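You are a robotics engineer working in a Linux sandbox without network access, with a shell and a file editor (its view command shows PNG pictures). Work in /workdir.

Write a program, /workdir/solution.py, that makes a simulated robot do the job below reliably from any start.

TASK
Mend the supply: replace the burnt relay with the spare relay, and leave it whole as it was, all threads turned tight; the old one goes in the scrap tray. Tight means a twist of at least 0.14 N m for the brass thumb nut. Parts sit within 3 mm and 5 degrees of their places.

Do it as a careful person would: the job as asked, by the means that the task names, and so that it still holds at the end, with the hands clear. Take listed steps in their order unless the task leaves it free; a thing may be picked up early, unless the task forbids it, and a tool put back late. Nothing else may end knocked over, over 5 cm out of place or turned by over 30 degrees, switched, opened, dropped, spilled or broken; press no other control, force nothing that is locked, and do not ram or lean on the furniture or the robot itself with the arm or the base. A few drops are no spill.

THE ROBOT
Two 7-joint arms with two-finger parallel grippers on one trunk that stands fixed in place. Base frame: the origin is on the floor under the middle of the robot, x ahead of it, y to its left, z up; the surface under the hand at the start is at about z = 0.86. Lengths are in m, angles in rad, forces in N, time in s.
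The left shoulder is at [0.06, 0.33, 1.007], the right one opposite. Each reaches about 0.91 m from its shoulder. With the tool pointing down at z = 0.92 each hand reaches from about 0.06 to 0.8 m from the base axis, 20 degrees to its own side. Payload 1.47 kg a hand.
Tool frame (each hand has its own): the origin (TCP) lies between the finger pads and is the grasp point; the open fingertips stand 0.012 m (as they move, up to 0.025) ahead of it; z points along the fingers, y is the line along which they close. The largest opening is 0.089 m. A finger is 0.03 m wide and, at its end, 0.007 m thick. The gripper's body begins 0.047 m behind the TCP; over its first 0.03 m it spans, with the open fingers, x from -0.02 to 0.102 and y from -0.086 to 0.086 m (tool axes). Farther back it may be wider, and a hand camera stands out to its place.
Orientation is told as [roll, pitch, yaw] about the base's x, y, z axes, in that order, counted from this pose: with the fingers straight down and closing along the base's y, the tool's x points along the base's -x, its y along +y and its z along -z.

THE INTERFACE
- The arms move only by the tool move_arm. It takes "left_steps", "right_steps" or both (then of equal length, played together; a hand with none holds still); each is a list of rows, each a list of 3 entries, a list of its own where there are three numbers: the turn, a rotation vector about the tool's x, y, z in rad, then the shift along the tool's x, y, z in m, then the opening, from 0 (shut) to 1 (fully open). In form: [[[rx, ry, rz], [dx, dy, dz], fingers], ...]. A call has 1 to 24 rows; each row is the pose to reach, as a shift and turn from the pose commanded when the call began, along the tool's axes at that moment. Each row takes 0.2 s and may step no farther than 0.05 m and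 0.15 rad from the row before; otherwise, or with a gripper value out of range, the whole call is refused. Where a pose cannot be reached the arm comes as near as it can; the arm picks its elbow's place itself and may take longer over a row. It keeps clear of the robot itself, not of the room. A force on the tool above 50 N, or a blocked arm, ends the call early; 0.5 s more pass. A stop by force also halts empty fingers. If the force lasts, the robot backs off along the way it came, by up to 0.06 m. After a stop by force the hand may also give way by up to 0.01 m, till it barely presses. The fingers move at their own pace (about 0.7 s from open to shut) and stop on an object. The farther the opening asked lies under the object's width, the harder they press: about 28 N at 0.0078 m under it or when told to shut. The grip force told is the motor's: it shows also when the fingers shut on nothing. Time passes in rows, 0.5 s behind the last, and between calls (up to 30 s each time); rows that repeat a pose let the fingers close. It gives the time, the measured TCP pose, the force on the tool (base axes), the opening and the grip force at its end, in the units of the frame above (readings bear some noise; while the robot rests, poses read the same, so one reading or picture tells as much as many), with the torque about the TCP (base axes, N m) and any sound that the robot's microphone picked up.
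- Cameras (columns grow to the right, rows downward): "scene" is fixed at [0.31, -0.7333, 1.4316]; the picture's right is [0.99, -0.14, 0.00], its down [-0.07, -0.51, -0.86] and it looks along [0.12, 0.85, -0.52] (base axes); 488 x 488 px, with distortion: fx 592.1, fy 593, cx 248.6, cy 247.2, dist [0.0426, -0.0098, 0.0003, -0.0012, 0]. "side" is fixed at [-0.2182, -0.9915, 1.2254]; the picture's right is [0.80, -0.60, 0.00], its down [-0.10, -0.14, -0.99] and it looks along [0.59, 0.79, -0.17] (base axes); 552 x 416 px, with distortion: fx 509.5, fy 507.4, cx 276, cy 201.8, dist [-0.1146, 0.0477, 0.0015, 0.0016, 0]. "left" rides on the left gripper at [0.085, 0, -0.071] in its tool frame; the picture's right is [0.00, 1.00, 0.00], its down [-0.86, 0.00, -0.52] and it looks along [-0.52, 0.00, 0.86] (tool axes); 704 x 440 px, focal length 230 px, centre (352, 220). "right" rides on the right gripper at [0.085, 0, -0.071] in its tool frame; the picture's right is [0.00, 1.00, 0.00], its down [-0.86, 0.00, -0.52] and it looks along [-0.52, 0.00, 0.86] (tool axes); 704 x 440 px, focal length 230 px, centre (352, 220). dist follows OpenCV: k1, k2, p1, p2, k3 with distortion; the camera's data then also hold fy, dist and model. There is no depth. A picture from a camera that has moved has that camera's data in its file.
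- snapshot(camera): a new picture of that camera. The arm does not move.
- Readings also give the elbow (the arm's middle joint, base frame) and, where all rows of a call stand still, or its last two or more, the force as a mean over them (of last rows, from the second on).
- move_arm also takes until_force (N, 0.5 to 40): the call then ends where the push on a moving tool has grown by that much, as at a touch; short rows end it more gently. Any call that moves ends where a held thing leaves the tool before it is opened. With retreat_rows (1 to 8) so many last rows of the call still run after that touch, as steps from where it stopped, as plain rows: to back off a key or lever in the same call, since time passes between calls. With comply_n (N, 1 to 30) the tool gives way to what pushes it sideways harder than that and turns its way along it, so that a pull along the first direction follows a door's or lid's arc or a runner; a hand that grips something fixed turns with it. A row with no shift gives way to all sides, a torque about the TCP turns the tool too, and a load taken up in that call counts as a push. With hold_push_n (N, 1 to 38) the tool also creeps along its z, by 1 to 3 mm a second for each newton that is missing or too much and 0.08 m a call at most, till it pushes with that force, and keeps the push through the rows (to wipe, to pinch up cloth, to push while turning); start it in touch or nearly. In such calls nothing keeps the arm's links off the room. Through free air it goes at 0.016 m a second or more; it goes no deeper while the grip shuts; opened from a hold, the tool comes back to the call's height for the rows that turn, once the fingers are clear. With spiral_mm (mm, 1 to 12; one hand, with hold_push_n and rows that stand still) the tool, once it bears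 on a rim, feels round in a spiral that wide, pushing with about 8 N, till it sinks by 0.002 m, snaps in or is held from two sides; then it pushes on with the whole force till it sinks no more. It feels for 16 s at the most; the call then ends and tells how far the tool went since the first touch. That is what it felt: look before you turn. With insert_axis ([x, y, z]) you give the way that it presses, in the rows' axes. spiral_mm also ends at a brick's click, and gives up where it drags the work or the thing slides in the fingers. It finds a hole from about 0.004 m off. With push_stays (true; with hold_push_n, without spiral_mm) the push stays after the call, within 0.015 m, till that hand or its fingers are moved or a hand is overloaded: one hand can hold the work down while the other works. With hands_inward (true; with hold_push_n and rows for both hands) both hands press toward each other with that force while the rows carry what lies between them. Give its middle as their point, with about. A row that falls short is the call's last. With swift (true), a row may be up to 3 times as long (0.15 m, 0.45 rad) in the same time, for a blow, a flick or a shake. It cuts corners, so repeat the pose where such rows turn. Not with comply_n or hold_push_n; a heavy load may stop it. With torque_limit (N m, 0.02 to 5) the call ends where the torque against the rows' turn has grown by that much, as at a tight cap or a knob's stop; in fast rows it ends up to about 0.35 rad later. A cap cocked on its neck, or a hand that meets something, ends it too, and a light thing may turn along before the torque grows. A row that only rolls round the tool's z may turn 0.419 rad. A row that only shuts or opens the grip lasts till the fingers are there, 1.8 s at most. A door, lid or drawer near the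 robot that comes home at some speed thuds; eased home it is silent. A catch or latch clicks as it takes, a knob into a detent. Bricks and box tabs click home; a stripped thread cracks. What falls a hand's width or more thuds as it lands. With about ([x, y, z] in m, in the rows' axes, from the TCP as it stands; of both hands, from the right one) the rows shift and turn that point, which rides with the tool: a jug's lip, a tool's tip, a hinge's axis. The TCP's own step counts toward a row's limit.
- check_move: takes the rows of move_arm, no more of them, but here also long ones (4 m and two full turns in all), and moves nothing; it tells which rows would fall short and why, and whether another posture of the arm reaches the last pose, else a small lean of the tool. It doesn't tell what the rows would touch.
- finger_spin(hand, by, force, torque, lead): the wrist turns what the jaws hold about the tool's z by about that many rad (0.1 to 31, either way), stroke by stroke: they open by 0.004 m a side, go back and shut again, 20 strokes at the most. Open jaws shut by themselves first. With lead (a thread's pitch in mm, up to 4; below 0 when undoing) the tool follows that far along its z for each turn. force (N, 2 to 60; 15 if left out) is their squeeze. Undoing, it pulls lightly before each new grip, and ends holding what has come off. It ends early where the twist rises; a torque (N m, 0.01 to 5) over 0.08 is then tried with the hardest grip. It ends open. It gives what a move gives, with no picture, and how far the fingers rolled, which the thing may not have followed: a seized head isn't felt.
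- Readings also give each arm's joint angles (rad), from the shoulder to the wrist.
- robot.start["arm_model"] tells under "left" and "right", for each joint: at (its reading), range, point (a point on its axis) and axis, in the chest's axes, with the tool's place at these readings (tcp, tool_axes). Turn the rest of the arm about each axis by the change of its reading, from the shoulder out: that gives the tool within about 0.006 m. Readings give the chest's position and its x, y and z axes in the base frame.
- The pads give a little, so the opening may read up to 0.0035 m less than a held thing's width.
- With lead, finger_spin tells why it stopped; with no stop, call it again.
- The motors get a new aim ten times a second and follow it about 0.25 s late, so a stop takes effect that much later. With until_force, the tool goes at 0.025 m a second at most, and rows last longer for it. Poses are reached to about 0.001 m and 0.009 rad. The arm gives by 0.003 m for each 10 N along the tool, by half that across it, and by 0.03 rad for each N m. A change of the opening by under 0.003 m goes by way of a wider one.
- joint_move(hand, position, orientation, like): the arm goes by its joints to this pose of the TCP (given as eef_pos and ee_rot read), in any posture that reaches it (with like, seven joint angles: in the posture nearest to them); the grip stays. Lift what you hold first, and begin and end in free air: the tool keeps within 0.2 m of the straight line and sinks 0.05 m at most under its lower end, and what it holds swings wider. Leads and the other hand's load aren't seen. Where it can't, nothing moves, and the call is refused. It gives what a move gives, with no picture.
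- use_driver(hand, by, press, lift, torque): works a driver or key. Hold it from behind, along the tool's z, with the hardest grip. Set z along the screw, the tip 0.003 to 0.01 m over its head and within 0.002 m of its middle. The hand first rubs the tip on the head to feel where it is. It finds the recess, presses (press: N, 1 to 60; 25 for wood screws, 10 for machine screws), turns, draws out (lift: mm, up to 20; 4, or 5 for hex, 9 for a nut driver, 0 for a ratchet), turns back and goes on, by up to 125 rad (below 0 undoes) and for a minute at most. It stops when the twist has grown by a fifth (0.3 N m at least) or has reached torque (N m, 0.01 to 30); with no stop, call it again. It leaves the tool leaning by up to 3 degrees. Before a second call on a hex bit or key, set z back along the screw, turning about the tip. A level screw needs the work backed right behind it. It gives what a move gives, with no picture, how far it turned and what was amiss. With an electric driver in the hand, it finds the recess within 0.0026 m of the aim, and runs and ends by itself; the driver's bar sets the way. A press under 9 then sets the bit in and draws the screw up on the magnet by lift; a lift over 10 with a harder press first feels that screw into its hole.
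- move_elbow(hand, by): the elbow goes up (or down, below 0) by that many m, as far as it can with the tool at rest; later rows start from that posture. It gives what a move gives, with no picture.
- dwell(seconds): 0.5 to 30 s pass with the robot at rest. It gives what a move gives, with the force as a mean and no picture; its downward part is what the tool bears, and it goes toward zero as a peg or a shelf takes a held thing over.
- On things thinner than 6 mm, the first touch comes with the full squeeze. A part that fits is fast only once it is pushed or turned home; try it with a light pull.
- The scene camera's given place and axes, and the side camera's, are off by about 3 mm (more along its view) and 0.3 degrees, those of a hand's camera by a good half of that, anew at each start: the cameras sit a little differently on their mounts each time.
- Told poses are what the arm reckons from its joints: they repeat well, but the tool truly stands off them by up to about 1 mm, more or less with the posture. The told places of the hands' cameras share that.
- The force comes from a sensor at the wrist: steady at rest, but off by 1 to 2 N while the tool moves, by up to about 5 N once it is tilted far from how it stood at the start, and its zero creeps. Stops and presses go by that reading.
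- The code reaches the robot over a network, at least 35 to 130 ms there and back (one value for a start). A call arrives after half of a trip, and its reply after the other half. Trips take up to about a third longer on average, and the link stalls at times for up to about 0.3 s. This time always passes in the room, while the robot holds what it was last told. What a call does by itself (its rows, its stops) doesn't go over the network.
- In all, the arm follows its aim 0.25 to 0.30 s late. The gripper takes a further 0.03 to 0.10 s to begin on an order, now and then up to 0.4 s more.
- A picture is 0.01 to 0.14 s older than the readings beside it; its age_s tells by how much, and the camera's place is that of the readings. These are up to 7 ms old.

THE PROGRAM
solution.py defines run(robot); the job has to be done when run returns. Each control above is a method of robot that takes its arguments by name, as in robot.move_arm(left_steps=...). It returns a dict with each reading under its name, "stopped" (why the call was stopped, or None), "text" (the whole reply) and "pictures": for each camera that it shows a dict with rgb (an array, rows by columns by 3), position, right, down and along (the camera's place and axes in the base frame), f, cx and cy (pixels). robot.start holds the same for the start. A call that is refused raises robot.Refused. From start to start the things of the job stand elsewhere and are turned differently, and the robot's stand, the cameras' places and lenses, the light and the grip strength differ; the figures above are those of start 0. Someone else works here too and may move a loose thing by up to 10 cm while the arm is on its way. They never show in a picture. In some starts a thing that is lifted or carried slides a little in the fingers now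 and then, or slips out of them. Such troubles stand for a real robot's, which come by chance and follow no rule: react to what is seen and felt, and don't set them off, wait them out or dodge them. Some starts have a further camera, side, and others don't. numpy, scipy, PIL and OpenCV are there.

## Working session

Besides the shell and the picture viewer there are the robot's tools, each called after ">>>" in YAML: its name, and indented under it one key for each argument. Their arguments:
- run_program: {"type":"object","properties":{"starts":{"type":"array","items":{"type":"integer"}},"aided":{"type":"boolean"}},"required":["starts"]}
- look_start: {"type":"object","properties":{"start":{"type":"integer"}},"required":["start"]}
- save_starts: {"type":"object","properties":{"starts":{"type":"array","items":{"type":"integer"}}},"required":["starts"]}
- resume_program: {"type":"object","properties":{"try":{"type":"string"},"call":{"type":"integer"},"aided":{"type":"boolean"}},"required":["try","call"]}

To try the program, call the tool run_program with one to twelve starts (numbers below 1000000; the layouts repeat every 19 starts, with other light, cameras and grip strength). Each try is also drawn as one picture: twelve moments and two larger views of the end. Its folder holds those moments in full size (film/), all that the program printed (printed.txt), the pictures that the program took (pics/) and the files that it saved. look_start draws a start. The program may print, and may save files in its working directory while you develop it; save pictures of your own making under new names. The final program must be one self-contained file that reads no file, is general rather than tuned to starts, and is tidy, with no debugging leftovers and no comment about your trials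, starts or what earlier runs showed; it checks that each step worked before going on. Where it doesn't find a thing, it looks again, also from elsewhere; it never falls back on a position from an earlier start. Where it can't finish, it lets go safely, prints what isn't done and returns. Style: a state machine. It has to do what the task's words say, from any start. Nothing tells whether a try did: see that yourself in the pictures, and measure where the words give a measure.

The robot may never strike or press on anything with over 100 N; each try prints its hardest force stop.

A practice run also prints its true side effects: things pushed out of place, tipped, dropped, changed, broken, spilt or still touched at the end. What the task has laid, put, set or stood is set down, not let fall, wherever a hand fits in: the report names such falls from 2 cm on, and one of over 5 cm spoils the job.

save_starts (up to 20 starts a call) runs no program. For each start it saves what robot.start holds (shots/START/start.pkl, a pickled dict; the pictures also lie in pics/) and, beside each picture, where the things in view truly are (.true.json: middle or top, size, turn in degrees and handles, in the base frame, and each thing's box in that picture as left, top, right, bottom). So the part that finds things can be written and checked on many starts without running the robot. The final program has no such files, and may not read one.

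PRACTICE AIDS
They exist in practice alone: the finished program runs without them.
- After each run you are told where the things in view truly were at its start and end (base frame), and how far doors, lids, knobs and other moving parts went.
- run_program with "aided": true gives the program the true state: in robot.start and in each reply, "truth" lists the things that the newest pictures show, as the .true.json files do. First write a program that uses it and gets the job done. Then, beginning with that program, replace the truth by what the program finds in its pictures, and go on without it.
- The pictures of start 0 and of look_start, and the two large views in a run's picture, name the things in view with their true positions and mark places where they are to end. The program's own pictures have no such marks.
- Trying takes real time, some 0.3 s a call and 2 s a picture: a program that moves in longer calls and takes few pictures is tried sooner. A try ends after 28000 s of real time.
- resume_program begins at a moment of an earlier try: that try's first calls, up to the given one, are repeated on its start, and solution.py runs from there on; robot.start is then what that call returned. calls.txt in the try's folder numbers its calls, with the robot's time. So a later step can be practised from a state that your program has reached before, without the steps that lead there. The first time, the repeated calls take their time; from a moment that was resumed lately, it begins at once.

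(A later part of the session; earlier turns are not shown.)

```bash
cd /workdir && cat src/h_job.py
```

```text
# -------------------------------------------------------------------- the job

END_TWIST = 2.6             # of the wrist, at either end of a stroke at a nut
NUT_GAP = 0.034             # the opening with which the fingers pass round a nut
THREAD_START = 0.005        # how high a nut sits over its seat before its thread takes
TIGHT = 0.14                # N m
HALF_TURN = level(0, 0, 0, math.pi)


class State(Enum):
    SURVEY = auto()
    RECOVER = auto()
    UNDO_NUT = auto()
    PARK_NUT = auto()
    LIFT_COVER = auto()
    PARK_COVER = auto()
    FIND_SOCKET = auto()
    PULL_RELAY = auto()
    SCRAP_RELAY = auto()
    TURN_UP = auto()
    PLUG_SPARE = auto()
    FIT_COVER = auto()
    START_NUT = auto()
    TIGHTEN_NUT = auto()
    INSPECT = auto()
    DONE = auto()


class Job(Workbench):
    """The state machine.  Each state is a method that works on one part.

    The next state follows from what is known of the parts, so that the job goes on
    from the right step when one of them has slipped or has been moved.
    """

    MOST_VISITS = 14        # to one state

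    def __init__(self, robot):
        super().__init__(robot)
        self.first_views = [arm.view(robot.start["pictures"][arm.name]) for arm in self.arms]
        self.first_views.append(View(robot.start["pictures"]["scene"]))
        self.socket_found = self.inspected = False

    def run(self):
        visits = Counter()
        while True:
            state, part = self.next_state()
            visits[state] += 1
            if state is State.DONE or visits[state] > self.MOST_VISITS:
                break
            try:
                getattr(self, state.name.lower())(part)
            except Setback as setback:
                print(f"{state.name}: {setback}.")
        self.finish()

    def next_state(self):
        """The state to enter, and the part that it works on."""
        if self.cover_place is None:
            return State.SURVEY, None
        for part in self.parts:
            if part.status is Status.LOST:
                return State.RECOVER, part
        nuts = sorted(self.nuts, key=lambda nut: (
            nut.status is not Status.HELD, self.nearest_arm(self.seat_of(nut)[:2, 3]) is not self.active))
        if self.spare.status is not Status.FITTED:
            return self.opening_state(nuts)
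        return self.closing_state(nuts)

    def opening_state(self, nuts):
        for nut in nuts:
            if self.in_the_way(nut):
                return State.PARK_NUT, nut
        for nut in nuts:
            if nut.status is Status.FITTED:
                return State.UNDO_NUT, nut
        if self.closed:
            return State.LIFT_COVER, self.cover
        if self.in_the_way(self.cover):
            return State.PARK_COVER, self.cover
        if not self.socket_found:
            return State.FIND_SOCKET, None
        if self.burnt.status is Status.FITTED:
            return State.PULL_RELAY, self.burnt
        if self.burnt.status is not Status.SCRAPPED:
            return State.SCRAP_RELAY, self.burnt
        return (State.TURN_UP if self.turner(self.spare) else State.PLUG_SPARE), self.spare

    def closing_state(self, nuts):
        if not self.closed:
            return State.FIT_COVER, self.cover
        for nut in nuts:
            if nut.status is Status.FITTED and not nut.tight:
                return State.TIGHTEN_NUT, nut
        for nut in nuts:
            if nut.status is not Status.FITTED:
                return (State.TURN_UP if self.turner(nut) else State.START_NUT), nut
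        if self.burnt.status is not Status.SCRAPPED:
            return State.SCRAP_RELAY, self.burnt
        return (State.DONE if self.inspected else State.INSPECT), None

    def in_the_way(self, part):
        """Whether a part that has been taken off is still to be put aside."""
        if part.status is not Status.LOOSE:
            return part.status is Status.HELD
        if self.closed and gap_to(self.cover_place, COVER, part.centre) < 0.045:
            return True
        points = carry(part.pose, part.kind.shape.corners)
        return part.bottom > BENCH + 0.012 or gap_to(self.supply, CASE, points).min() < 0.005

    def turner(self, part):
        """The arm that can turn up a part from where it lies, if there is one."""
        if part.status is Status.LOOSE and part.quarters:
            return next((arm for arm in self.arms if self.can_turn(part, arm, part.pose)), None)
        return None

    # The states.

    def survey(self, _):
        views = self.first_views
        self.find_supply(views)
        for part in (self.tray, self.spare):
            self.find_standing(part, views)
        for view in views:
            self.add_to_map(view)
        arm, grasp = self.choose_grasp(self.cover, [self.cover.pose])
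        self.look_at_supply(self.engage(arm))
        self.cover_place = self.free_place(self.cover, arm, grasp, arm)

    def recover(self, part):
        """Find a lost part, and see whether it has fallen onto its seat or into the tray."""
        part.pose, part.status, part.just_found = self.locate(part), Status.LOOSE, True
        off = inverse(self.seat_of(part)) @ part.pose
        square = part in self.nuts or abs(wrap(yaw_of(off), math.pi)) < 0.05
        if (square and off[2, 2] > 0.98 and math.hypot(*off[:2, 3]) < 0.003
                and -0.004 < off[2, 3] < part.SEAT_PLAY):
            part.pose, part.status = self.seat_of(part), Status.FITTED
            if part in self.nuts:
                part.rise, part.tight = np.clip(off[2, 3], 0.0, THREAD_START), False
        elif part is self.burnt and self.in_tray(part):
            part.status = Status.SCRAPPED

    def undo_nut(self, nut):
        arm = self.round_nut(nut)
        nut.tight = False
        for _ in range(16):
            slack = arm.push
            self.stroke(arm, nut, -1, 0.0)
            if nut.rise > 0.9 * THREAD_START:
                arm.rise(0.003)
                if slack - arm.push < 2.0:
                    break
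                arm.rise(-0.003)
            self.wind_back(arm, -1)
        else:
            raise Setback("the nut does not come off")
        arm.take(nut, level(*arm.tool[:2, 3], nut.pose[2, 3] + THREAD_START + 0.003, yaw_of(arm.tool)))
        arm.rise(0.012, 0.003)

    def park_nut(self, nut):
        arm = self.holder(nut) or self.grip(nut, [nut.pose])
        self.put_aside(arm, self.nearest_arm(self.seat_of(nut)[:2, 3]))

    def lift_cover(self, cover):
        arm = self.grip(cover, [self.cover_place, self.cover_place @ HALF_TURN])
        arm.rise(0.018, 0.003)

    def park_cover(self, cover):
        arm = self.holder(cover) or self.grip(cover, [self.cover_place, self.cover_place @ HALF_TURN])
        self.put_aside(arm, arm)

    def find_socket(self, _):
        """Turn the supply's frame so that x points to the green board, which has the socket."""
        arm = self.engage(self.nearest_arm(self.supply[:2, 3]))
        above = min((self.supply @ level(0, 0, 0.18, side * math.pi / 2) @ DOWN for side in (-1, 1)),
                    key=lambda tool: tool[0, 0] + 9 * (abs(arm.twist(tool)) > FULL_TWIST))
        arm.travel(arm.within_reach(above @ pose((-0.04, 0, 0))))
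        view = self.look_at_supply(arm)
        board = Grid((0.012, -0.03), (0.07, 0.04), 0.003).points.reshape(-1, 2)
        green = []
        for side in (1, -1):
            points = np.column_stack([board * side, np.full(len(board), 0.007)])
            green.append(is_green(sample(view.rgb, view.project(carry(self.supply, points)))).mean())
        if max(green) < 0.05 + 2 * min(green):
            raise Setback("the board with the socket is not to be seen")
        if green[1] > green[0]:
            self.supply = self.supply @ HALF_TURN
            self.nuts[0].seat, self.nuts[1].seat = self.nuts[1].seat, self.nuts[0].seat
        self.place_supply(self.supply)
        self.socket_found = True

    def pull_relay(self, relay):
        arm = self.grip(relay, self.places_in_tray(relay))
        arm.rise(0.03, 0.002, comply_n=2.0)

    def scrap_relay(self, relay):
        arm, place = self.fetch(relay, self.places_in_tray(relay))
        if arm:
            arm.hover(place @ arm.grasp)
            before = self.tray.pose
            self.look_at(self.tray, arm)
            self.land(arm, shifted(place, *(self.tray.pose - before)[:2, 3]))
            self.check_tray(arm)

    def turn_up(self, part):
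        """Give a part that is tipped over a quarter turn toward standing upright."""
        arm = self.engage(self.turner(part))
        grasp, turned = part.tipping(arm.azimuth(pose(part.centre)))
        arm.set_fingers(part.width(grasp) + FINGER_ROOM)
        arm.hover(part.pose @ grasp)
        self.close_on(arm, part, grasp)
        arm.rise(0.035)
        arm.move(shifted(turned @ arm.grasp, z=0.035))
        self.land(arm, turned)
        part.status = Status.LOST

    def plug_spare(self, spare):
        arm, goal = self.fetch(spare, [self.seat_of(spare), self.seat_of(spare) @ HALF_TURN])
        if not arm:
            return
        way_round = inverse(self.seat_of(spare)) @ goal
        self.over_case(arm, goal @ arm.grasp)
        self.look_at_load(arm, self.look_at_supply(arm))
        seated = self.seat_of(spare) @ way_round @ arm.grasp
        arm.move(at_height(seated, HOVER + 0.01))
        self.descend(arm, shifted(seated, z=0.016))
        arm.ease_to(shifted(seated, z=0.010))
        slack = arm.push
        arm.feel_down(0.014)
        reply = arm.play([np.eye(4)] * 12, hold_push_n=28.0, comply_n=2.0)
        arm.ease_off(slack)
        if "snap" not in reply["text"] and arm.tool[2, 3] - seated[2, 3] > 0.002:
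            arm.rise(0.02, 0.002, comply_n=2.0)
            self.start_afresh(arm, "the spare relay did not go into its socket")
        self.let_go(arm, Status.FITTED)
        self.over_case(arm, arm.tool)
        if self.height_over_seat(spare, self.look_at_supply(arm)) > 0.0025:
            spare.status = Status.LOST
            raise Setback("the spare relay is not seen to be home")

    def fit_cover(self, cover):
        arm, goal = self.fetch(cover, [self.seat_of(cover), self.seat_of(cover) @ HALF_TURN])
        if not arm:
            return
        way_round = inverse(self.seat_of(cover)) @ goal
        above = at_height(goal @ arm.grasp, HOVER + 0.035)
        beside = min((above @ pose((0, side * 0.17, 0)) for side in (-1, 1)),
                     key=lambda tool: tool[0, 3] + 9 * (abs(arm.twist(tool)) > FULL_TWIST))
        arm.travel(arm.within_reach(beside))
        self.look_at_supply(arm)
        arm.hover(self.seat_of(cover) @ way_round @ arm.grasp)
        self.look_at_load(arm, arm.look())
        seated = self.seat_of(cover) @ way_round @ arm.grasp
        self.descend(arm, shifted(seated, z=0.022))
        arm.ease_to(shifted(seated, z=0.016))
        arm.feel_down(0.02)
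        if arm.tool[2, 3] - seated[2, 3] > 0.002:
            arm.play([np.eye(4)] * 2, hold_push_n=5.0, spiral_mm=3.0)
        if arm.tool[2, 3] - seated[2, 3] > 0.002:
            arm.rise(0.018, 0.003)
            self.start_afresh(arm, "the cover did not go over the studs")
        self.let_go(arm, Status.FITTED)
        self.look_at_supply(arm)

    def start_nut(self, nut):
        arm = self.nearest_arm(self.seat_of(nut)[:2, 3])
        over = self.over_stud(arm, nut)
        goals = [levelled(over, self.seat_of(nut)[2, 3]) @ level(0, 0, 0, turn)
                 for turn in np.arange(16) * math.pi / 8]
        arm, _ = self.fetch(nut, goals)
        if not arm:
            return
        arm.hover(self.over_stud(arm, nut))
        self.look_at_load(arm, self.look_at_supply(arm))
        seated = level(*self.seat_of(nut)[:3, 3], yaw_of(arm.held)) @ arm.grasp
        self.descend(arm, shifted(seated, z=0.018))
        arm.ease_to(shifted(seated, z=0.0125))
        arm.feel_down(0.015)
        if arm.tool[2, 3] - seated[2, 3] > THREAD_START + 0.0025:
            arm.play([np.eye(4)] * 2, hold_push_n=4.0, spiral_mm=3.0)
        if abs(arm.tool[2, 3] - seated[2, 3] - THREAD_START) > 0.0025:
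            arm.rise(0.015, 0.003)
            self.start_afresh(arm, "the nut did not go onto its stud")
        arm.unload(Status.FITTED)
        nut.pose, nut.rise = self.seat_of(nut), THREAD_START
        self.stroke(arm, nut, 1, 0.0)
        arm.set_fingers(NUT_GAP)

    def tighten_nut(self, nut):
        arm = self.round_nut(nut)
        stops = 0
        for _ in range(11):
            self.wind_back(arm, 1)
            stopped = self.stroke(arm, nut, 1, 2 * NUT_RADIUS - 0.0035, torque_limit=0.08)
            stops = stops + 1 if stopped else 0
            if stops == 2:
                break
        self.wind_back(arm, 0)
        arm.call("finger_spin", hand=arm.name, by=4.0, lead=1000 * PITCH, torque=0.24)
        borne = self.twist_borne(arm)
        arm.hover(self.over_stud(arm, nut))
        height = min(nut.rise, self.height_over_seat(nut, self.look_at_supply(arm)))
        if height > 0.0025 or borne < TIGHT + 0.01:
            raise Setback(f"the nut bears {borne:.2f} N m, {1000 * height:.1f} mm over its seat")
        print(f"A nut is on its seat and bears a twist of {borne:.2f} N m.")
        nut.tight = True

    def inspect(self, _):
        """See that the burnt relay is still in the tray."""
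        arm = self.engage(self.looking_arm(self.tray.pose[:2, 3]))
        arm.hover(arm.with_twist(self.tray.pose[:3, 3], np.sign(arm.shoulder[1]) * END_TWIST))
        self.look_at(self.tray, arm)
        self.check_tray(arm)
        self.inspected = True

    def finish(self):
        """Put down what is held, take the hands away, and tell what is not done."""
        for arm in self.arms:
            with suppress(Setback):
                if arm.load:
                    self.put_aside(arm, arm)
        for arm in sorted(self.arms, key=lambda arm: arm is not self.active):
            with suppress(Setback):
                if arm.load:
                    arm.feel_down(arm.tool[2, 3] - BENCH)
                    arm.unload(Status.LOST)
                arm.set_fingers(max(arm.opening, arm.width + 0.006))
                arm.park()
        steps = {"the burnt relay is not in the scrap tray": self.burnt.status is Status.SCRAPPED,
                 "the spare relay is not plugged in": self.spare.status is Status.FITTED,
                 "the cover is not on": self.closed,
                 "a thumb nut is not tight": all(nut.tight for nut in self.nuts)}
        undone = [words for words, done in steps.items() if not done]
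        print(f"Not done: {'; '.join(undone)}." if undone else "The supply is mended.")

    # What the states have in common.

    def over_stud(self, arm, nut):
        """The hand's pose above a nut's seat, with the camera over the cover to see its slots."""
        seat = self.seat_of(nut)
        outward = seat[:2, 3] - self.supply[:2, 3]
        tool = level(*seat[:2, 3], HOVER, math.atan2(outward[1], outward[0])) @ DOWN
        return arm.with_twist(tool[:3, 3], np.clip(arm.twist(tool), -END_TWIST, END_TWIST))

    def round_nut(self, nut):
        """Bring the open fingers round a nut that is on its stud."""
        arm = self.engage(self.nearest_arm(nut.pose[:2, 3]))
        if arm.strain(self.over_stud(arm, nut)) == math.inf:
            raise Setback("a nut is out of reach")
        arm.set_fingers(NUT_GAP)
        arm.travel(self.over_stud(arm, nut))
        self.look_at_supply(arm)
        grip = nut.pose[2, 3] + nut.GRIP + np.clip(nut.rise, 0.0005, THREAD_START)
        target = at_height(self.over_stud(arm, nut), grip)
        self.descend(arm, shifted(target, z=0.005))
        arm.ease_to(target)
        return arm

    def stroke(self, arm, nut, way, opening, **options):
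        """Turn a nut as far as the wrist goes: clockwise if way is 1, back if it is -1."""
        arm.set_fingers(opening)
        if not -0.005 < arm.width - 2 * NUT_RADIUS < 0.002:
            arm.set_fingers(NUT_GAP)
            nut.status = Status.LOST
            raise Setback("the fingers did not close on the nut")
        before = arm.twist(arm.tool)
        angle = before + way * END_TWIST
        stopped = arm.roll(angle, PITCH * angle / (2 * math.pi), **options)["stopped"]
        nut.rise += PITCH * (arm.twist(arm.tool) - before) / (2 * math.pi)
        return stopped

    def wind_back(self, arm, way):
        arm.set_fingers(NUT_GAP)
        arm.roll(arm.twist(arm.tool) - way * END_TWIST)

    def twist_borne(self, arm):
        """Turn on a nut in small steps, and read the twist that it bears at rest."""
        arm.rest()
        zero, borne = arm.twisting, 0.0
        arm.set_fingers(0.0)
        for _ in range(20):
            arm.roll(0.02)
            arm.rest()
            borne = max(borne, arm.twisting - zero)
            if borne > TIGHT + 0.05:
                break
        arm.set_fingers(NUT_GAP)
        return borne

    def height_over_seat(self, part, view):
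        fit = part.kind.near(view, part.pose, 0.0, 0.0, (0.0005, 0.0005, 0.01, 1e-6, 1e-6, 0.02))
        return fit.pose[2, 3] - part.pose[2, 3] if fit else math.inf

    def places_in_tray(self, part):
        lies = [part.kind.shape.lie(part.quarters, k * math.pi / 2) for k in range(4)]
        return [level(*self.tray.pose[:2, 3], BENCH + TRAY_FLOOR, k * math.pi / 4) @ lie
                for k in range(8) for lie in lies]

    def in_tray(self, part):
        inside = gap_to(self.tray.pose, np.subtract(TRAY, 0.02), part.centre) == 0
        return inside and part.bottom < BENCH + TRAY_FLOOR + 0.004

    def check_tray(self, arm):
        """See whether something lies in the tray; if not, the burnt relay is lost."""
        view = arm.look()
        floor = Grid((-0.045, -0.032), (0.046, 0.033), 0.002).points.reshape(-1, 2)
        pixels = view.project(carry(self.tray.pose, np.column_stack([floor, np.full(len(floor), 0.02)])))
        filled = view.sees(pixels) & ~is_red(sample(view.rgb, pixels))
        self.burnt.status = Status.SCRAPPED if filled.sum() > 60 else Status.LOST
        if self.burnt.status is Status.LOST:
            raise Setback("the burnt relay is not in the tray")


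def run(robot):
    Job(robot).run()
```

```bash
cd /workdir && cat src/b_view.py src/c_shape.py
```

```text
# ------------------------------------------------------------------- pictures

class View:
    """A picture with its camera.  Its colours are scaled so that the bench is white."""

    def __init__(self, picture, mount=None, opening=None, tool=None):
        axes = np.column_stack([picture[key] for key in ("right", "down", "along")])
        self.told = pose(picture["position"], Rotation.from_matrix(axes).as_rotvec())
        self.camera = self.told if mount is None else self.told @ mount
        self.focal = np.array([picture["f"], picture.get("fy", picture["f"])])
        self.centre = np.array([picture["cx"], picture["cy"]]) - 0.5
        self.distortion = picture.get("dist")
        self.tool = tool
        self.things = []        # that may hide others, each as a pose and its blocks
        rgb = np.asarray(picture["rgb"], np.float32) / 255
        self.clear = np.ones(rgb.shape[:2], np.uint8)
        if tool is not None:
            self._mask_gripper(opening)
        self.rgb = cv2.GaussianBlur(rgb / self._bench_colour(rgb), (0, 0), 0.6)
        self.slopes = [cv2.Sobel(self.rgb, cv2.CV_32F, 1 - k, k, scale=0.125) for k in (0, 1)]

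    def _mask_gripper(self, opening):
        tip, inner = fingertip_lead(opening), opening / 2
        for side in (-1, 1):
            pad = corners((-0.016, inner - 0.001, tip + 0.001), (0.016, inner + 0.008, tip - 0.04))
            heel = corners((-0.016, inner + 0.005, tip - 0.035), (0.016, inner + 0.017, tip - 0.04))
            joint = corners((-0.018, inner + 0.003, tip - 0.037), (0.018, inner + 0.023, tip - 0.064))
            root = corners((-0.018, 0.012, -0.075), (0.018, 0.056, -0.085))
            for hull in (np.vstack([pad, heel]), np.vstack([joint, root])):
                self.mask(carry(self.tool, hull * (1, side, 1)))
        self.clear[int(0.88 * len(self.clear)):] = 0

    def mask(self, points):
        """Leave out what lies behind the convex body with these corners."""
        outline = cv2.convexHull(np.round(self.project(points)).astype(np.int32))
        cv2.fillConvexPoly(self.clear, outline, 0)
        cv2.polylines(self.clear, [outline], True, 0, 2)

    def without(self, points):
        """A copy in which such a body is left out."""
        view = copy.copy(self)
        view.clear = self.clear.copy()
        view.mask(points)
        return view

    def among(self, things):
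        view = copy.copy(self)
        view.things = things
        return view

    def hides(self, points):
        hidden = np.zeros(len(points), bool)
        for where, blocks in self.things:
            eye, *local = carry(inverse(where), np.vstack([self.camera[:3, 3], points]))
            hidden |= (entries(np.array(local), eye, blocks) > 0).any(0)
        return hidden

    def _bench_colour(self, rgb):
        """The commonest bright colour where the bench should be."""
        x, y = np.meshgrid(np.arange(0.35, 0.75, 0.006), np.arange(-0.5, 0.35, 0.006))
        pixels = self.project(np.stack([x.ravel(), y.ravel(), np.full(x.size, BENCH)], -1))
        pixels = pixels[self.sees(pixels)]
        colours = sample(rgb, pixels) if len(pixels) > 300 else rgb[self.clear > 0]
        brightness = colours.sum(1)
        colours = colours[brightness >= 0.6 * np.percentile(brightness, 85)]
        return np.maximum(np.median(colours, 0), 0.05).astype(np.float32)

    def project(self, points, camera=None):
        """Pixels of points; those behind the camera come to lie far outside the picture."""
        local = carry(inverse(self.camera if camera is None else camera), points)
        ahead = local[..., 2:] > 1e-3
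        plane = np.where(ahead, local[..., :2] / np.where(ahead, local[..., 2:], 1.0), 9.0)
        plane = np.clip(plane, -9.0, 9.0)
        if self.distortion is not None:
            k1, k2, p1, p2, k3 = self.distortion
            x, y = plane[..., 0], plane[..., 1]
            r2 = x * x + y * y
            gain = 1 + r2 * (k1 + r2 * (k2 + r2 * k3))
            bent = np.stack([x * gain + 2 * p1 * x * y + p2 * (r2 + 2 * x * x),
                             y * gain + 2 * p2 * x * y + p1 * (r2 + 2 * y * y)], -1)
            plane = np.where(r2[..., None] < 1.0, bent, 9.0)
        return plane * self.focal + self.centre

    def sees(self, pixels):
        rows, columns = self.clear.shape
        u, v = np.round(pixels[..., 0]).astype(int), np.round(pixels[..., 1]).astype(int)
        inside = (u >= 2) & (u < columns - 2) & (v >= 2) & (v < rows - 2)
        return inside & (self.clear[np.clip(v, 0, rows - 1), np.clip(u, 0, columns - 1)] > 0)

    def slope(self, pixels, directions):
        """How fast the colour changes at these pixels, in these directions."""
        u, v = np.moveaxis(np.clip(np.round(pixels), 0, np.array(self.clear.shape[::-1]) - 1), -1, 0)
        u, v = u.astype(int), v.astype(int)
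        change = sum(self.slopes[k][v, u] * directions[..., k, None] for k in (0, 1))
        return change * self.clear[v, u, None]

    def from_above(self, grid, z):
        """The picture laid onto a level plane, and where on it the picture holds."""
        pixels = self.project(np.dstack([grid.points, np.full(grid.shape, z)])).astype(np.float32)
        return cv2.remap(self.rgb, pixels, None, cv2.INTER_LINEAR), self.sees(pixels)

    def pixel_size(self, point):
        return float(np.linalg.norm(point - self.camera[:3, 3]) / self.focal[0])


class Grid:
    """Square cells over a level rectangle; rows run along x and columns along y."""

    def __init__(self, low, high, step):
        self.low, self.step = np.array(low, float), step
        axes = [np.arange(a, b, step) for a, b in zip(low, high)]
        self.points = np.stack(np.meshgrid(*axes, indexing="ij"), -1)
        self.shape = self.points.shape[:2]

    def read(self, values, points):
        """The values of the cells at these points, and zero outside the grid."""
        cells = (np.moveaxis(np.asarray(points)[..., :2] - self.low, -1, 0)) / self.step
        return ndimage.map_coordinates(values.astype(np.float32), cells, order=1)


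def sample(image, pixels):
    """The colours at any array of pixels, interpolated."""
    where = [pixels[..., 1], pixels[..., 0]]
    return np.stack([ndimage.map_coordinates(image[..., k], where, order=1, mode="nearest")
                     for k in range(image.shape[2])], -1)


# ---------------------------------------------------------------- edge models

# How the colour changes from a part's edge outward.  An edge may have up to three such tones.
BRIGHTER = np.array([0.58, 0.58, 0.58])
BLUER = np.array([-0.65, -0.15, 0.80])
WARMER = np.array([0.85, 0.10, -0.50])
LESS_BLUE = np.array([0.45, 0.00, -0.90])
GREENER = np.array([-0.40, 0.80, 0.40])
GLARING = -0.6 * BRIGHTER
UP = np.array([0.0, 0.0, 1.0])

# A point on an edge: its tangent, the normals of the two faces that meet there, the way
# out of the part, the change of colour that way, and its weight where both faces show.
Edge = namedtuple("Edge", "point tangent face_a face_b outward tone crease")
# A pose, the share of its edges that the picture bears out, how many edge points are in
# sight, and how far the place may be off in its least certain level direction.
Fit = namedtuple("Fit", "pose support seen doubt")


def contrast(change, tones):
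    """How well changes of colour agree with the ones that are looked for."""
    return (change[..., None, :] * tones).sum(-1).max(-1)


def rectangle(size, x=0.0, y=0.0):
    return np.array([(1, -1), (1, 1), (-1, 1), (-1, -1)]) * size[:2] / 2 + (x, y)


def circle(radius, count):
    angles = np.arange(count) * 2 * math.pi / count
    return radius * np.stack([np.cos(angles), np.sin(angles)], -1)


def spread(start, end, spacing):
    count = max(1, round(float(np.linalg.norm(end - start)) / spacing))
    return [start + (end - start) * (k + 1) / (count + 1) for k in range(count)]


def ring(outline, z, spacing, tone, crease=0.0, facing=UP):
    """The edges round a level face: counter-clockwise for a solid, clockwise for a hole."""
    outline = np.column_stack([outline, np.full(len(outline), z)])
    edges = []
    for start, end in zip(outline, np.roll(outline, -1, 0)):
        tangent = (end - start) / np.linalg.norm(end - start)
        side = np.cross(tangent, UP)
        edges += [Edge(point, tangent, facing, side, side, tone, crease)
                  for point in spread(start, end, spacing)]
    return edges


def bore(radius, z, facing):
    """The rim of a dark round hole."""
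    rim = ring(circle(radius, 12)[::-1], z, 1.0, -BRIGHTER, 1.5, facing)
    return [edge._replace(face_b=facing) for edge in rim]


def prism(outline, low, high, spacing, tone):
    edges = ring(outline, high, spacing, tone) + ring(outline, low, spacing, tone, facing=-UP)
    sides = [edge.outward for edge in ring(outline, low, 1.0, tone)]
    for k, corner in enumerate(outline):
        edges += [Edge(point, UP, sides[k - 1], sides[k], sides[k - 1] + sides[k], tone, 0.0)
                  for point in spread(np.append(corner, low), np.append(corner, high), spacing)]
    return edges


class Shape:
    """A part's edges, its middle, the corners on which it may rest, and blocks that hide edges."""

    def __init__(self, edges, height, corners=None, blocks=None, round_=False):
        edges = [edge._replace(tone=np.resize(edge.tone, (3, 3))) for edge in edges]
        self.edges = Edge(*map(np.array, zip(*edges)))
        self.centre = np.array([0.0, 0.0, height])
        self.corners = np.vstack([self.edges.point, np.zeros(3)]) if corners is None else corners
        self.blocks, self.round = blocks, round_
        self.radius = float(np.linalg.norm(self.edges.point - self.centre, axis=1).max())

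    def bottom(self, where):
        return float(carry(where, self.corners)[:, 2].min())

    def lie(self, quarters, spin):
        """How it rests on the origin when spun about its axis and then tipped toward -x."""
        turned = pose(turn=(0, -quarters * math.pi / 2, 0)) @ level(0, 0, 0, spin)
        return shifted(turned, *-carry(turned, self.centre)[:2], -self.bottom(turned))

    def settled(self, where):
        """A fitted pose without its small errors of tilt and height, if the part lies flat."""
        middle, (x, y, z) = carry(where, self.centre), where[:3, 2]
        if self.round:
            quarters = 2 * math.atan2(math.hypot(x, y), z) / math.pi
            where = level(0, 0, 0, math.atan2(-y, -x)) @ self.lie(quarters, 0.0)
        up = where[2, :3]
        if np.linalg.norm(up - np.round(up)) * self.radius < 0.002:
            where = where @ pose(turn=np.cross(np.round(up), up))
        where = shifted(where, *(middle - carry(where, self.centre)))
        sunk = BENCH - self.bottom(where)
        return shifted(where, z=sunk) if abs(sunk) < 0.003 else where

    def moved(self, where, shift, turn):
        """The pose shifted, and turned about the part's middle, by the base's axes."""
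        if self.round:
            turn = turn - (turn @ where[:3, 2]) * where[:3, 2]
        middle = carry(where, self.centre)
        return pose(middle + shift, turn) @ shifted(where, *-middle)

    def outline(self, view, where):
        """The edges in sight: points, pixels, outward normals, tones and weights."""
        edges = self.edges
        eye = carry(inverse(where), view.camera[:3, 3])
        front_a, front_b = ((face * (eye - edges.point)).sum(1) > 0
                            for face in (edges.face_a, edges.face_b))
        weight = np.where(front_a & front_b, edges.crease, 1.0 * (front_a | front_b))
        if self.blocks:     # a mere outline does not show in front of the part's own body either
            enter = entries(edges.point, eye, self.blocks)
            weight[(enter > np.where(edges.crease > 0, 0.0, -np.inf)).any(0)] = 0
        weight[view.hides(carry(where, edges.point))] = 0
        pixels, ahead, outside = (view.project(carry(where, edges.point + 1e-4 * step))
                                  for step in (0, edges.tangent, edges.outward))
        normals = (ahead - pixels)[:, ::-1] * (1, -1)
        normals *= np.sign((normals * (outside - pixels)).sum(1))[:, None]
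        normals /= np.linalg.norm(normals, axis=1)[:, None] + 1e-12
        keep = (weight > 0) & view.sees(pixels) & view.sees(pixels + 1.5 * normals)
        return edges.point[keep], pixels[keep], normals[keep], edges.tone[keep], weight[keep]

    def match(self, view, where, reach):
        """For each edge point the picture's own edge, within reach (pixels) across it."""
        points, pixels, normals, tones, weight = self.outline(view, where)
        steps = np.arange(-reach - 1.0, reach + 1.01, 0.5)
        across = pixels[:, None] + steps[:, None] * normals[:, None]
        along = (normals[:, ::-1] * (1, -1))[:, None]
        colours = sum(sample(view.rgb, across + k * along) for k in (-0.8, 0, 0.8)) / 3
        slope = contrast(colours[:, 2:] - colours[:, :-2], tones[:, None])
        slope /= colours.mean((1, 2))[:, None] + 0.25
        before, middle, after = slope[:, :-2], slope[:, 1:-1], slope[:, 2:]
        peaks = np.where((middle >= before) & (middle > after), middle, 0.0)
        best = np.argmax(peaks * np.exp(-0.5 * (steps[2:-2] / reach) ** 2), 1)
        before, middle, after, strength = (values[np.arange(len(best)), best]
                                           for values in (before, middle, after, peaks))
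        fine = (after - before) / np.maximum(2 * middle - before - after, 1e-6) / 4
        offset = steps[2:-2][best] + np.clip(fine, -0.5, 0.5)
        trust = np.clip((strength - 0.015) / 0.03, 0, 1)
        return points, pixels + offset[:, None] * normals, normals, weight, trust, offset

    def judge(self, views, where):
        borne, seen, firmness = 0.0, 1e-9, np.zeros((2, 2))
        for view in views:
            points, _, normals, weight, trust, offset = self.match(view, where, 2.5)
            good = weight * trust * np.clip(2 - np.abs(offset) / 0.8, 0, 1)
            points = carry(where, points)
            gain = np.stack([((view.project(points + step) - view.project(points)) * normals).sum(1)
                             for step in 1e-3 * np.eye(3)[:2]], -1) / 1e-3
            borne, seen = borne + good.sum(), seen + weight.sum()
            firmness += gain.T @ (gain * good[:, None])
        return Fit(where, borne / seen, seen, 1 / math.sqrt(max(np.linalg.eigvalsh(firmness)[0], 1.0)))

    def misfit(self, view, matches, where, camera=None):
        """The weighted distances (pixels) of the model's edges from their matches."""
        points, found, normals, weight, trust, _ = matches
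        error = ((view.project(carry(where, points), camera) - found) * normals).sum(1)
        return np.sqrt(weight * trust * 0.5 * np.log1p(error * error / 0.5)) * np.sign(error)

    def fit(self, views, where, play):
        """Refine a pose.  play is how far it may be off, along and about the base's axes."""
        change = np.zeros(6)

        def changed(amount):
            return self.moved(where, *(amount * play).reshape(2, 3))

        def residuals(amount):
            trial = changed(amount)
            return np.concatenate([self.misfit(*pair, trial) for pair in zip(views, matches)] + [amount])

        for reach in (3.0, 2.0, 1.5):
            matches = [self.match(view, changed(change), reach) for view in views]
            change = least_squares(residuals, change, method="lm", max_nfev=60).x
        return self.judge(views, changed(change))

    def search(self, views, where, radius, swing):
        """The best pose on a grid of level shifts (up to radius) and turns (up to swing)."""
        step = 1.3 * min(view.pixel_size(where[:3, 3]) for view in views)
        line = np.arange(-round(radius / step), round(radius / step) + 1) * step
        shifts = np.array([(x, y, 0) for x in line for y in line if math.hypot(x, y) <= radius + step])
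        turns = math.ceil(swing / min(0.12, 1.3 * step / self.radius))
        if self.round and tilt_of(where) < 0.1:
            swing = turns = 0
        best = (-np.inf, where)
        for turn in np.linspace(-swing, swing, 2 * turns + 1):
            turned, score, seen = self.moved(where, 0, turn * UP), 0.0, 5.0
            for view in views:
                points, _, normals, tones, weight = self.outline(view, turned)
                pixels = view.project(carry(turned, points) + shifts[:, None])
                score += np.tanh(contrast(view.slope(pixels, normals), tones) / 0.08) @ weight
                seen += weight.sum()
            k = int(np.argmax(score))
            if score[k] / seen > best[0]:
                best = (score[k] / seen, shifted(turned, *shifts[k]))
        return best[1]


SLOTS = [rectangle(np.array([0.003, 0.028]), side * x, y)
         for side in (-1, 1) for x in (0.02, 0.03, 0.04, 0.05) for y in (-0.036, 0.036)]
COVER_SHAPE = Shape(
    [edge for slot in SLOTS for edge in ring(slot[::-1], COVER[2], 0.0056, -BRIGHTER, 0.3)],
    COVER[2], corners(*block(COVER)), [block(np.add(HANDLE, 0.002), z=COVER[2])])
HANDLE_SHAPE = Shape(
    prism(rectangle(np.array(HANDLE) - 0.001), 0.0045, 0.0223, 0.004, BRIGHTER), 0.013)
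CASE_SHAPE = Shape(
    ring(rectangle(np.array(CASE)), CASE[2], 0.005, WARMER, 0.2)
    + ring(rectangle(np.array(CASE) - 2 * WALL)[::-1], CASE[2], 0.007, LESS_BLUE, 0.7), CASE[2])
SPARE_SHAPE, BURNT_SHAPE = (
    Shape(prism(rectangle(np.array(RELAY) - 0.0004), PINS, RELAY[2], 0.003, tones), 0.024)
    for tones in ([BLUER, GLARING], [BRIGHTER, BLUER + GREENER, GLARING]))
NUT_SHAPE = Shape(
    prism(circle(NUT_RADIUS - 0.0002, 28), COLLAR, NUT_HEIGHT, 0.003, [BLUER, GLARING])
    + prism(circle(COLLAR_RADIUS, 16), 0.0, COLLAR, 0.003, [BLUER, GLARING])
    + bore(0.0025, NUT_HEIGHT, UP) + bore(0.0033, 0.0, -UP), 0.0075, round_=True,
    blocks=[block((*np.abs(corner), 0.0084), z=0.0043) for corner in circle(0.0208, 20)[1:5]])
TRAY_SHAPE = Shape(ring(rectangle(np.array(TRAY)), TRAY[2], 0.006, GREENER), TRAY[2])

# How far a pose may be off, along and about the base's axes.
ON_A_LEVEL = (0.01, 0.01, 1e-6, 1e-6, 1e-6, 0.2)
NEARLY_LEVEL = (0.01, 0.01, 0.003, 0.01, 0.01, 0.2)
ANY_WAY = (0.01, 0.01, 0.01, 0.2, 0.2, 0.2)


def calibrate(shape, views, where):
    """Where a hand's camera truly sits, from pictures of one part at several turns."""
    play = np.array([0.003] * 3 + [0.006] * 3 + [0.01, 0.01, 0.003, 0.003, 0.05])
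    found = [shape.fit([view], shape.search([view], where, 0.015, 0.06), ANY_WAY) for view in views]
    matches = [(view, shape.match(view, fit.pose, 1.5))
               for view, fit in zip(views, found) if fit.support > 0.65 and fit.seen > 50]
    if len(matches) < 3:
        return None

    def residuals(amount):
        change = amount * play
        mount, part = pose(change[:3], change[3:6]), where @ pose((*change[6:8], 0), change[8:])
        return np.concatenate([shape.misfit(view, match, part, view.told @ mount)
                               for view, match in matches] + [amount])

    result = least_squares(residuals, np.zeros(len(play)), method="lm")
    if np.sqrt(np.mean(result.fun ** 2)) > 0.4 or np.abs(result.x[:6]).max() > 3:
        return None
    return pose(*(result.x * play)[:6].reshape(2, 3))
```

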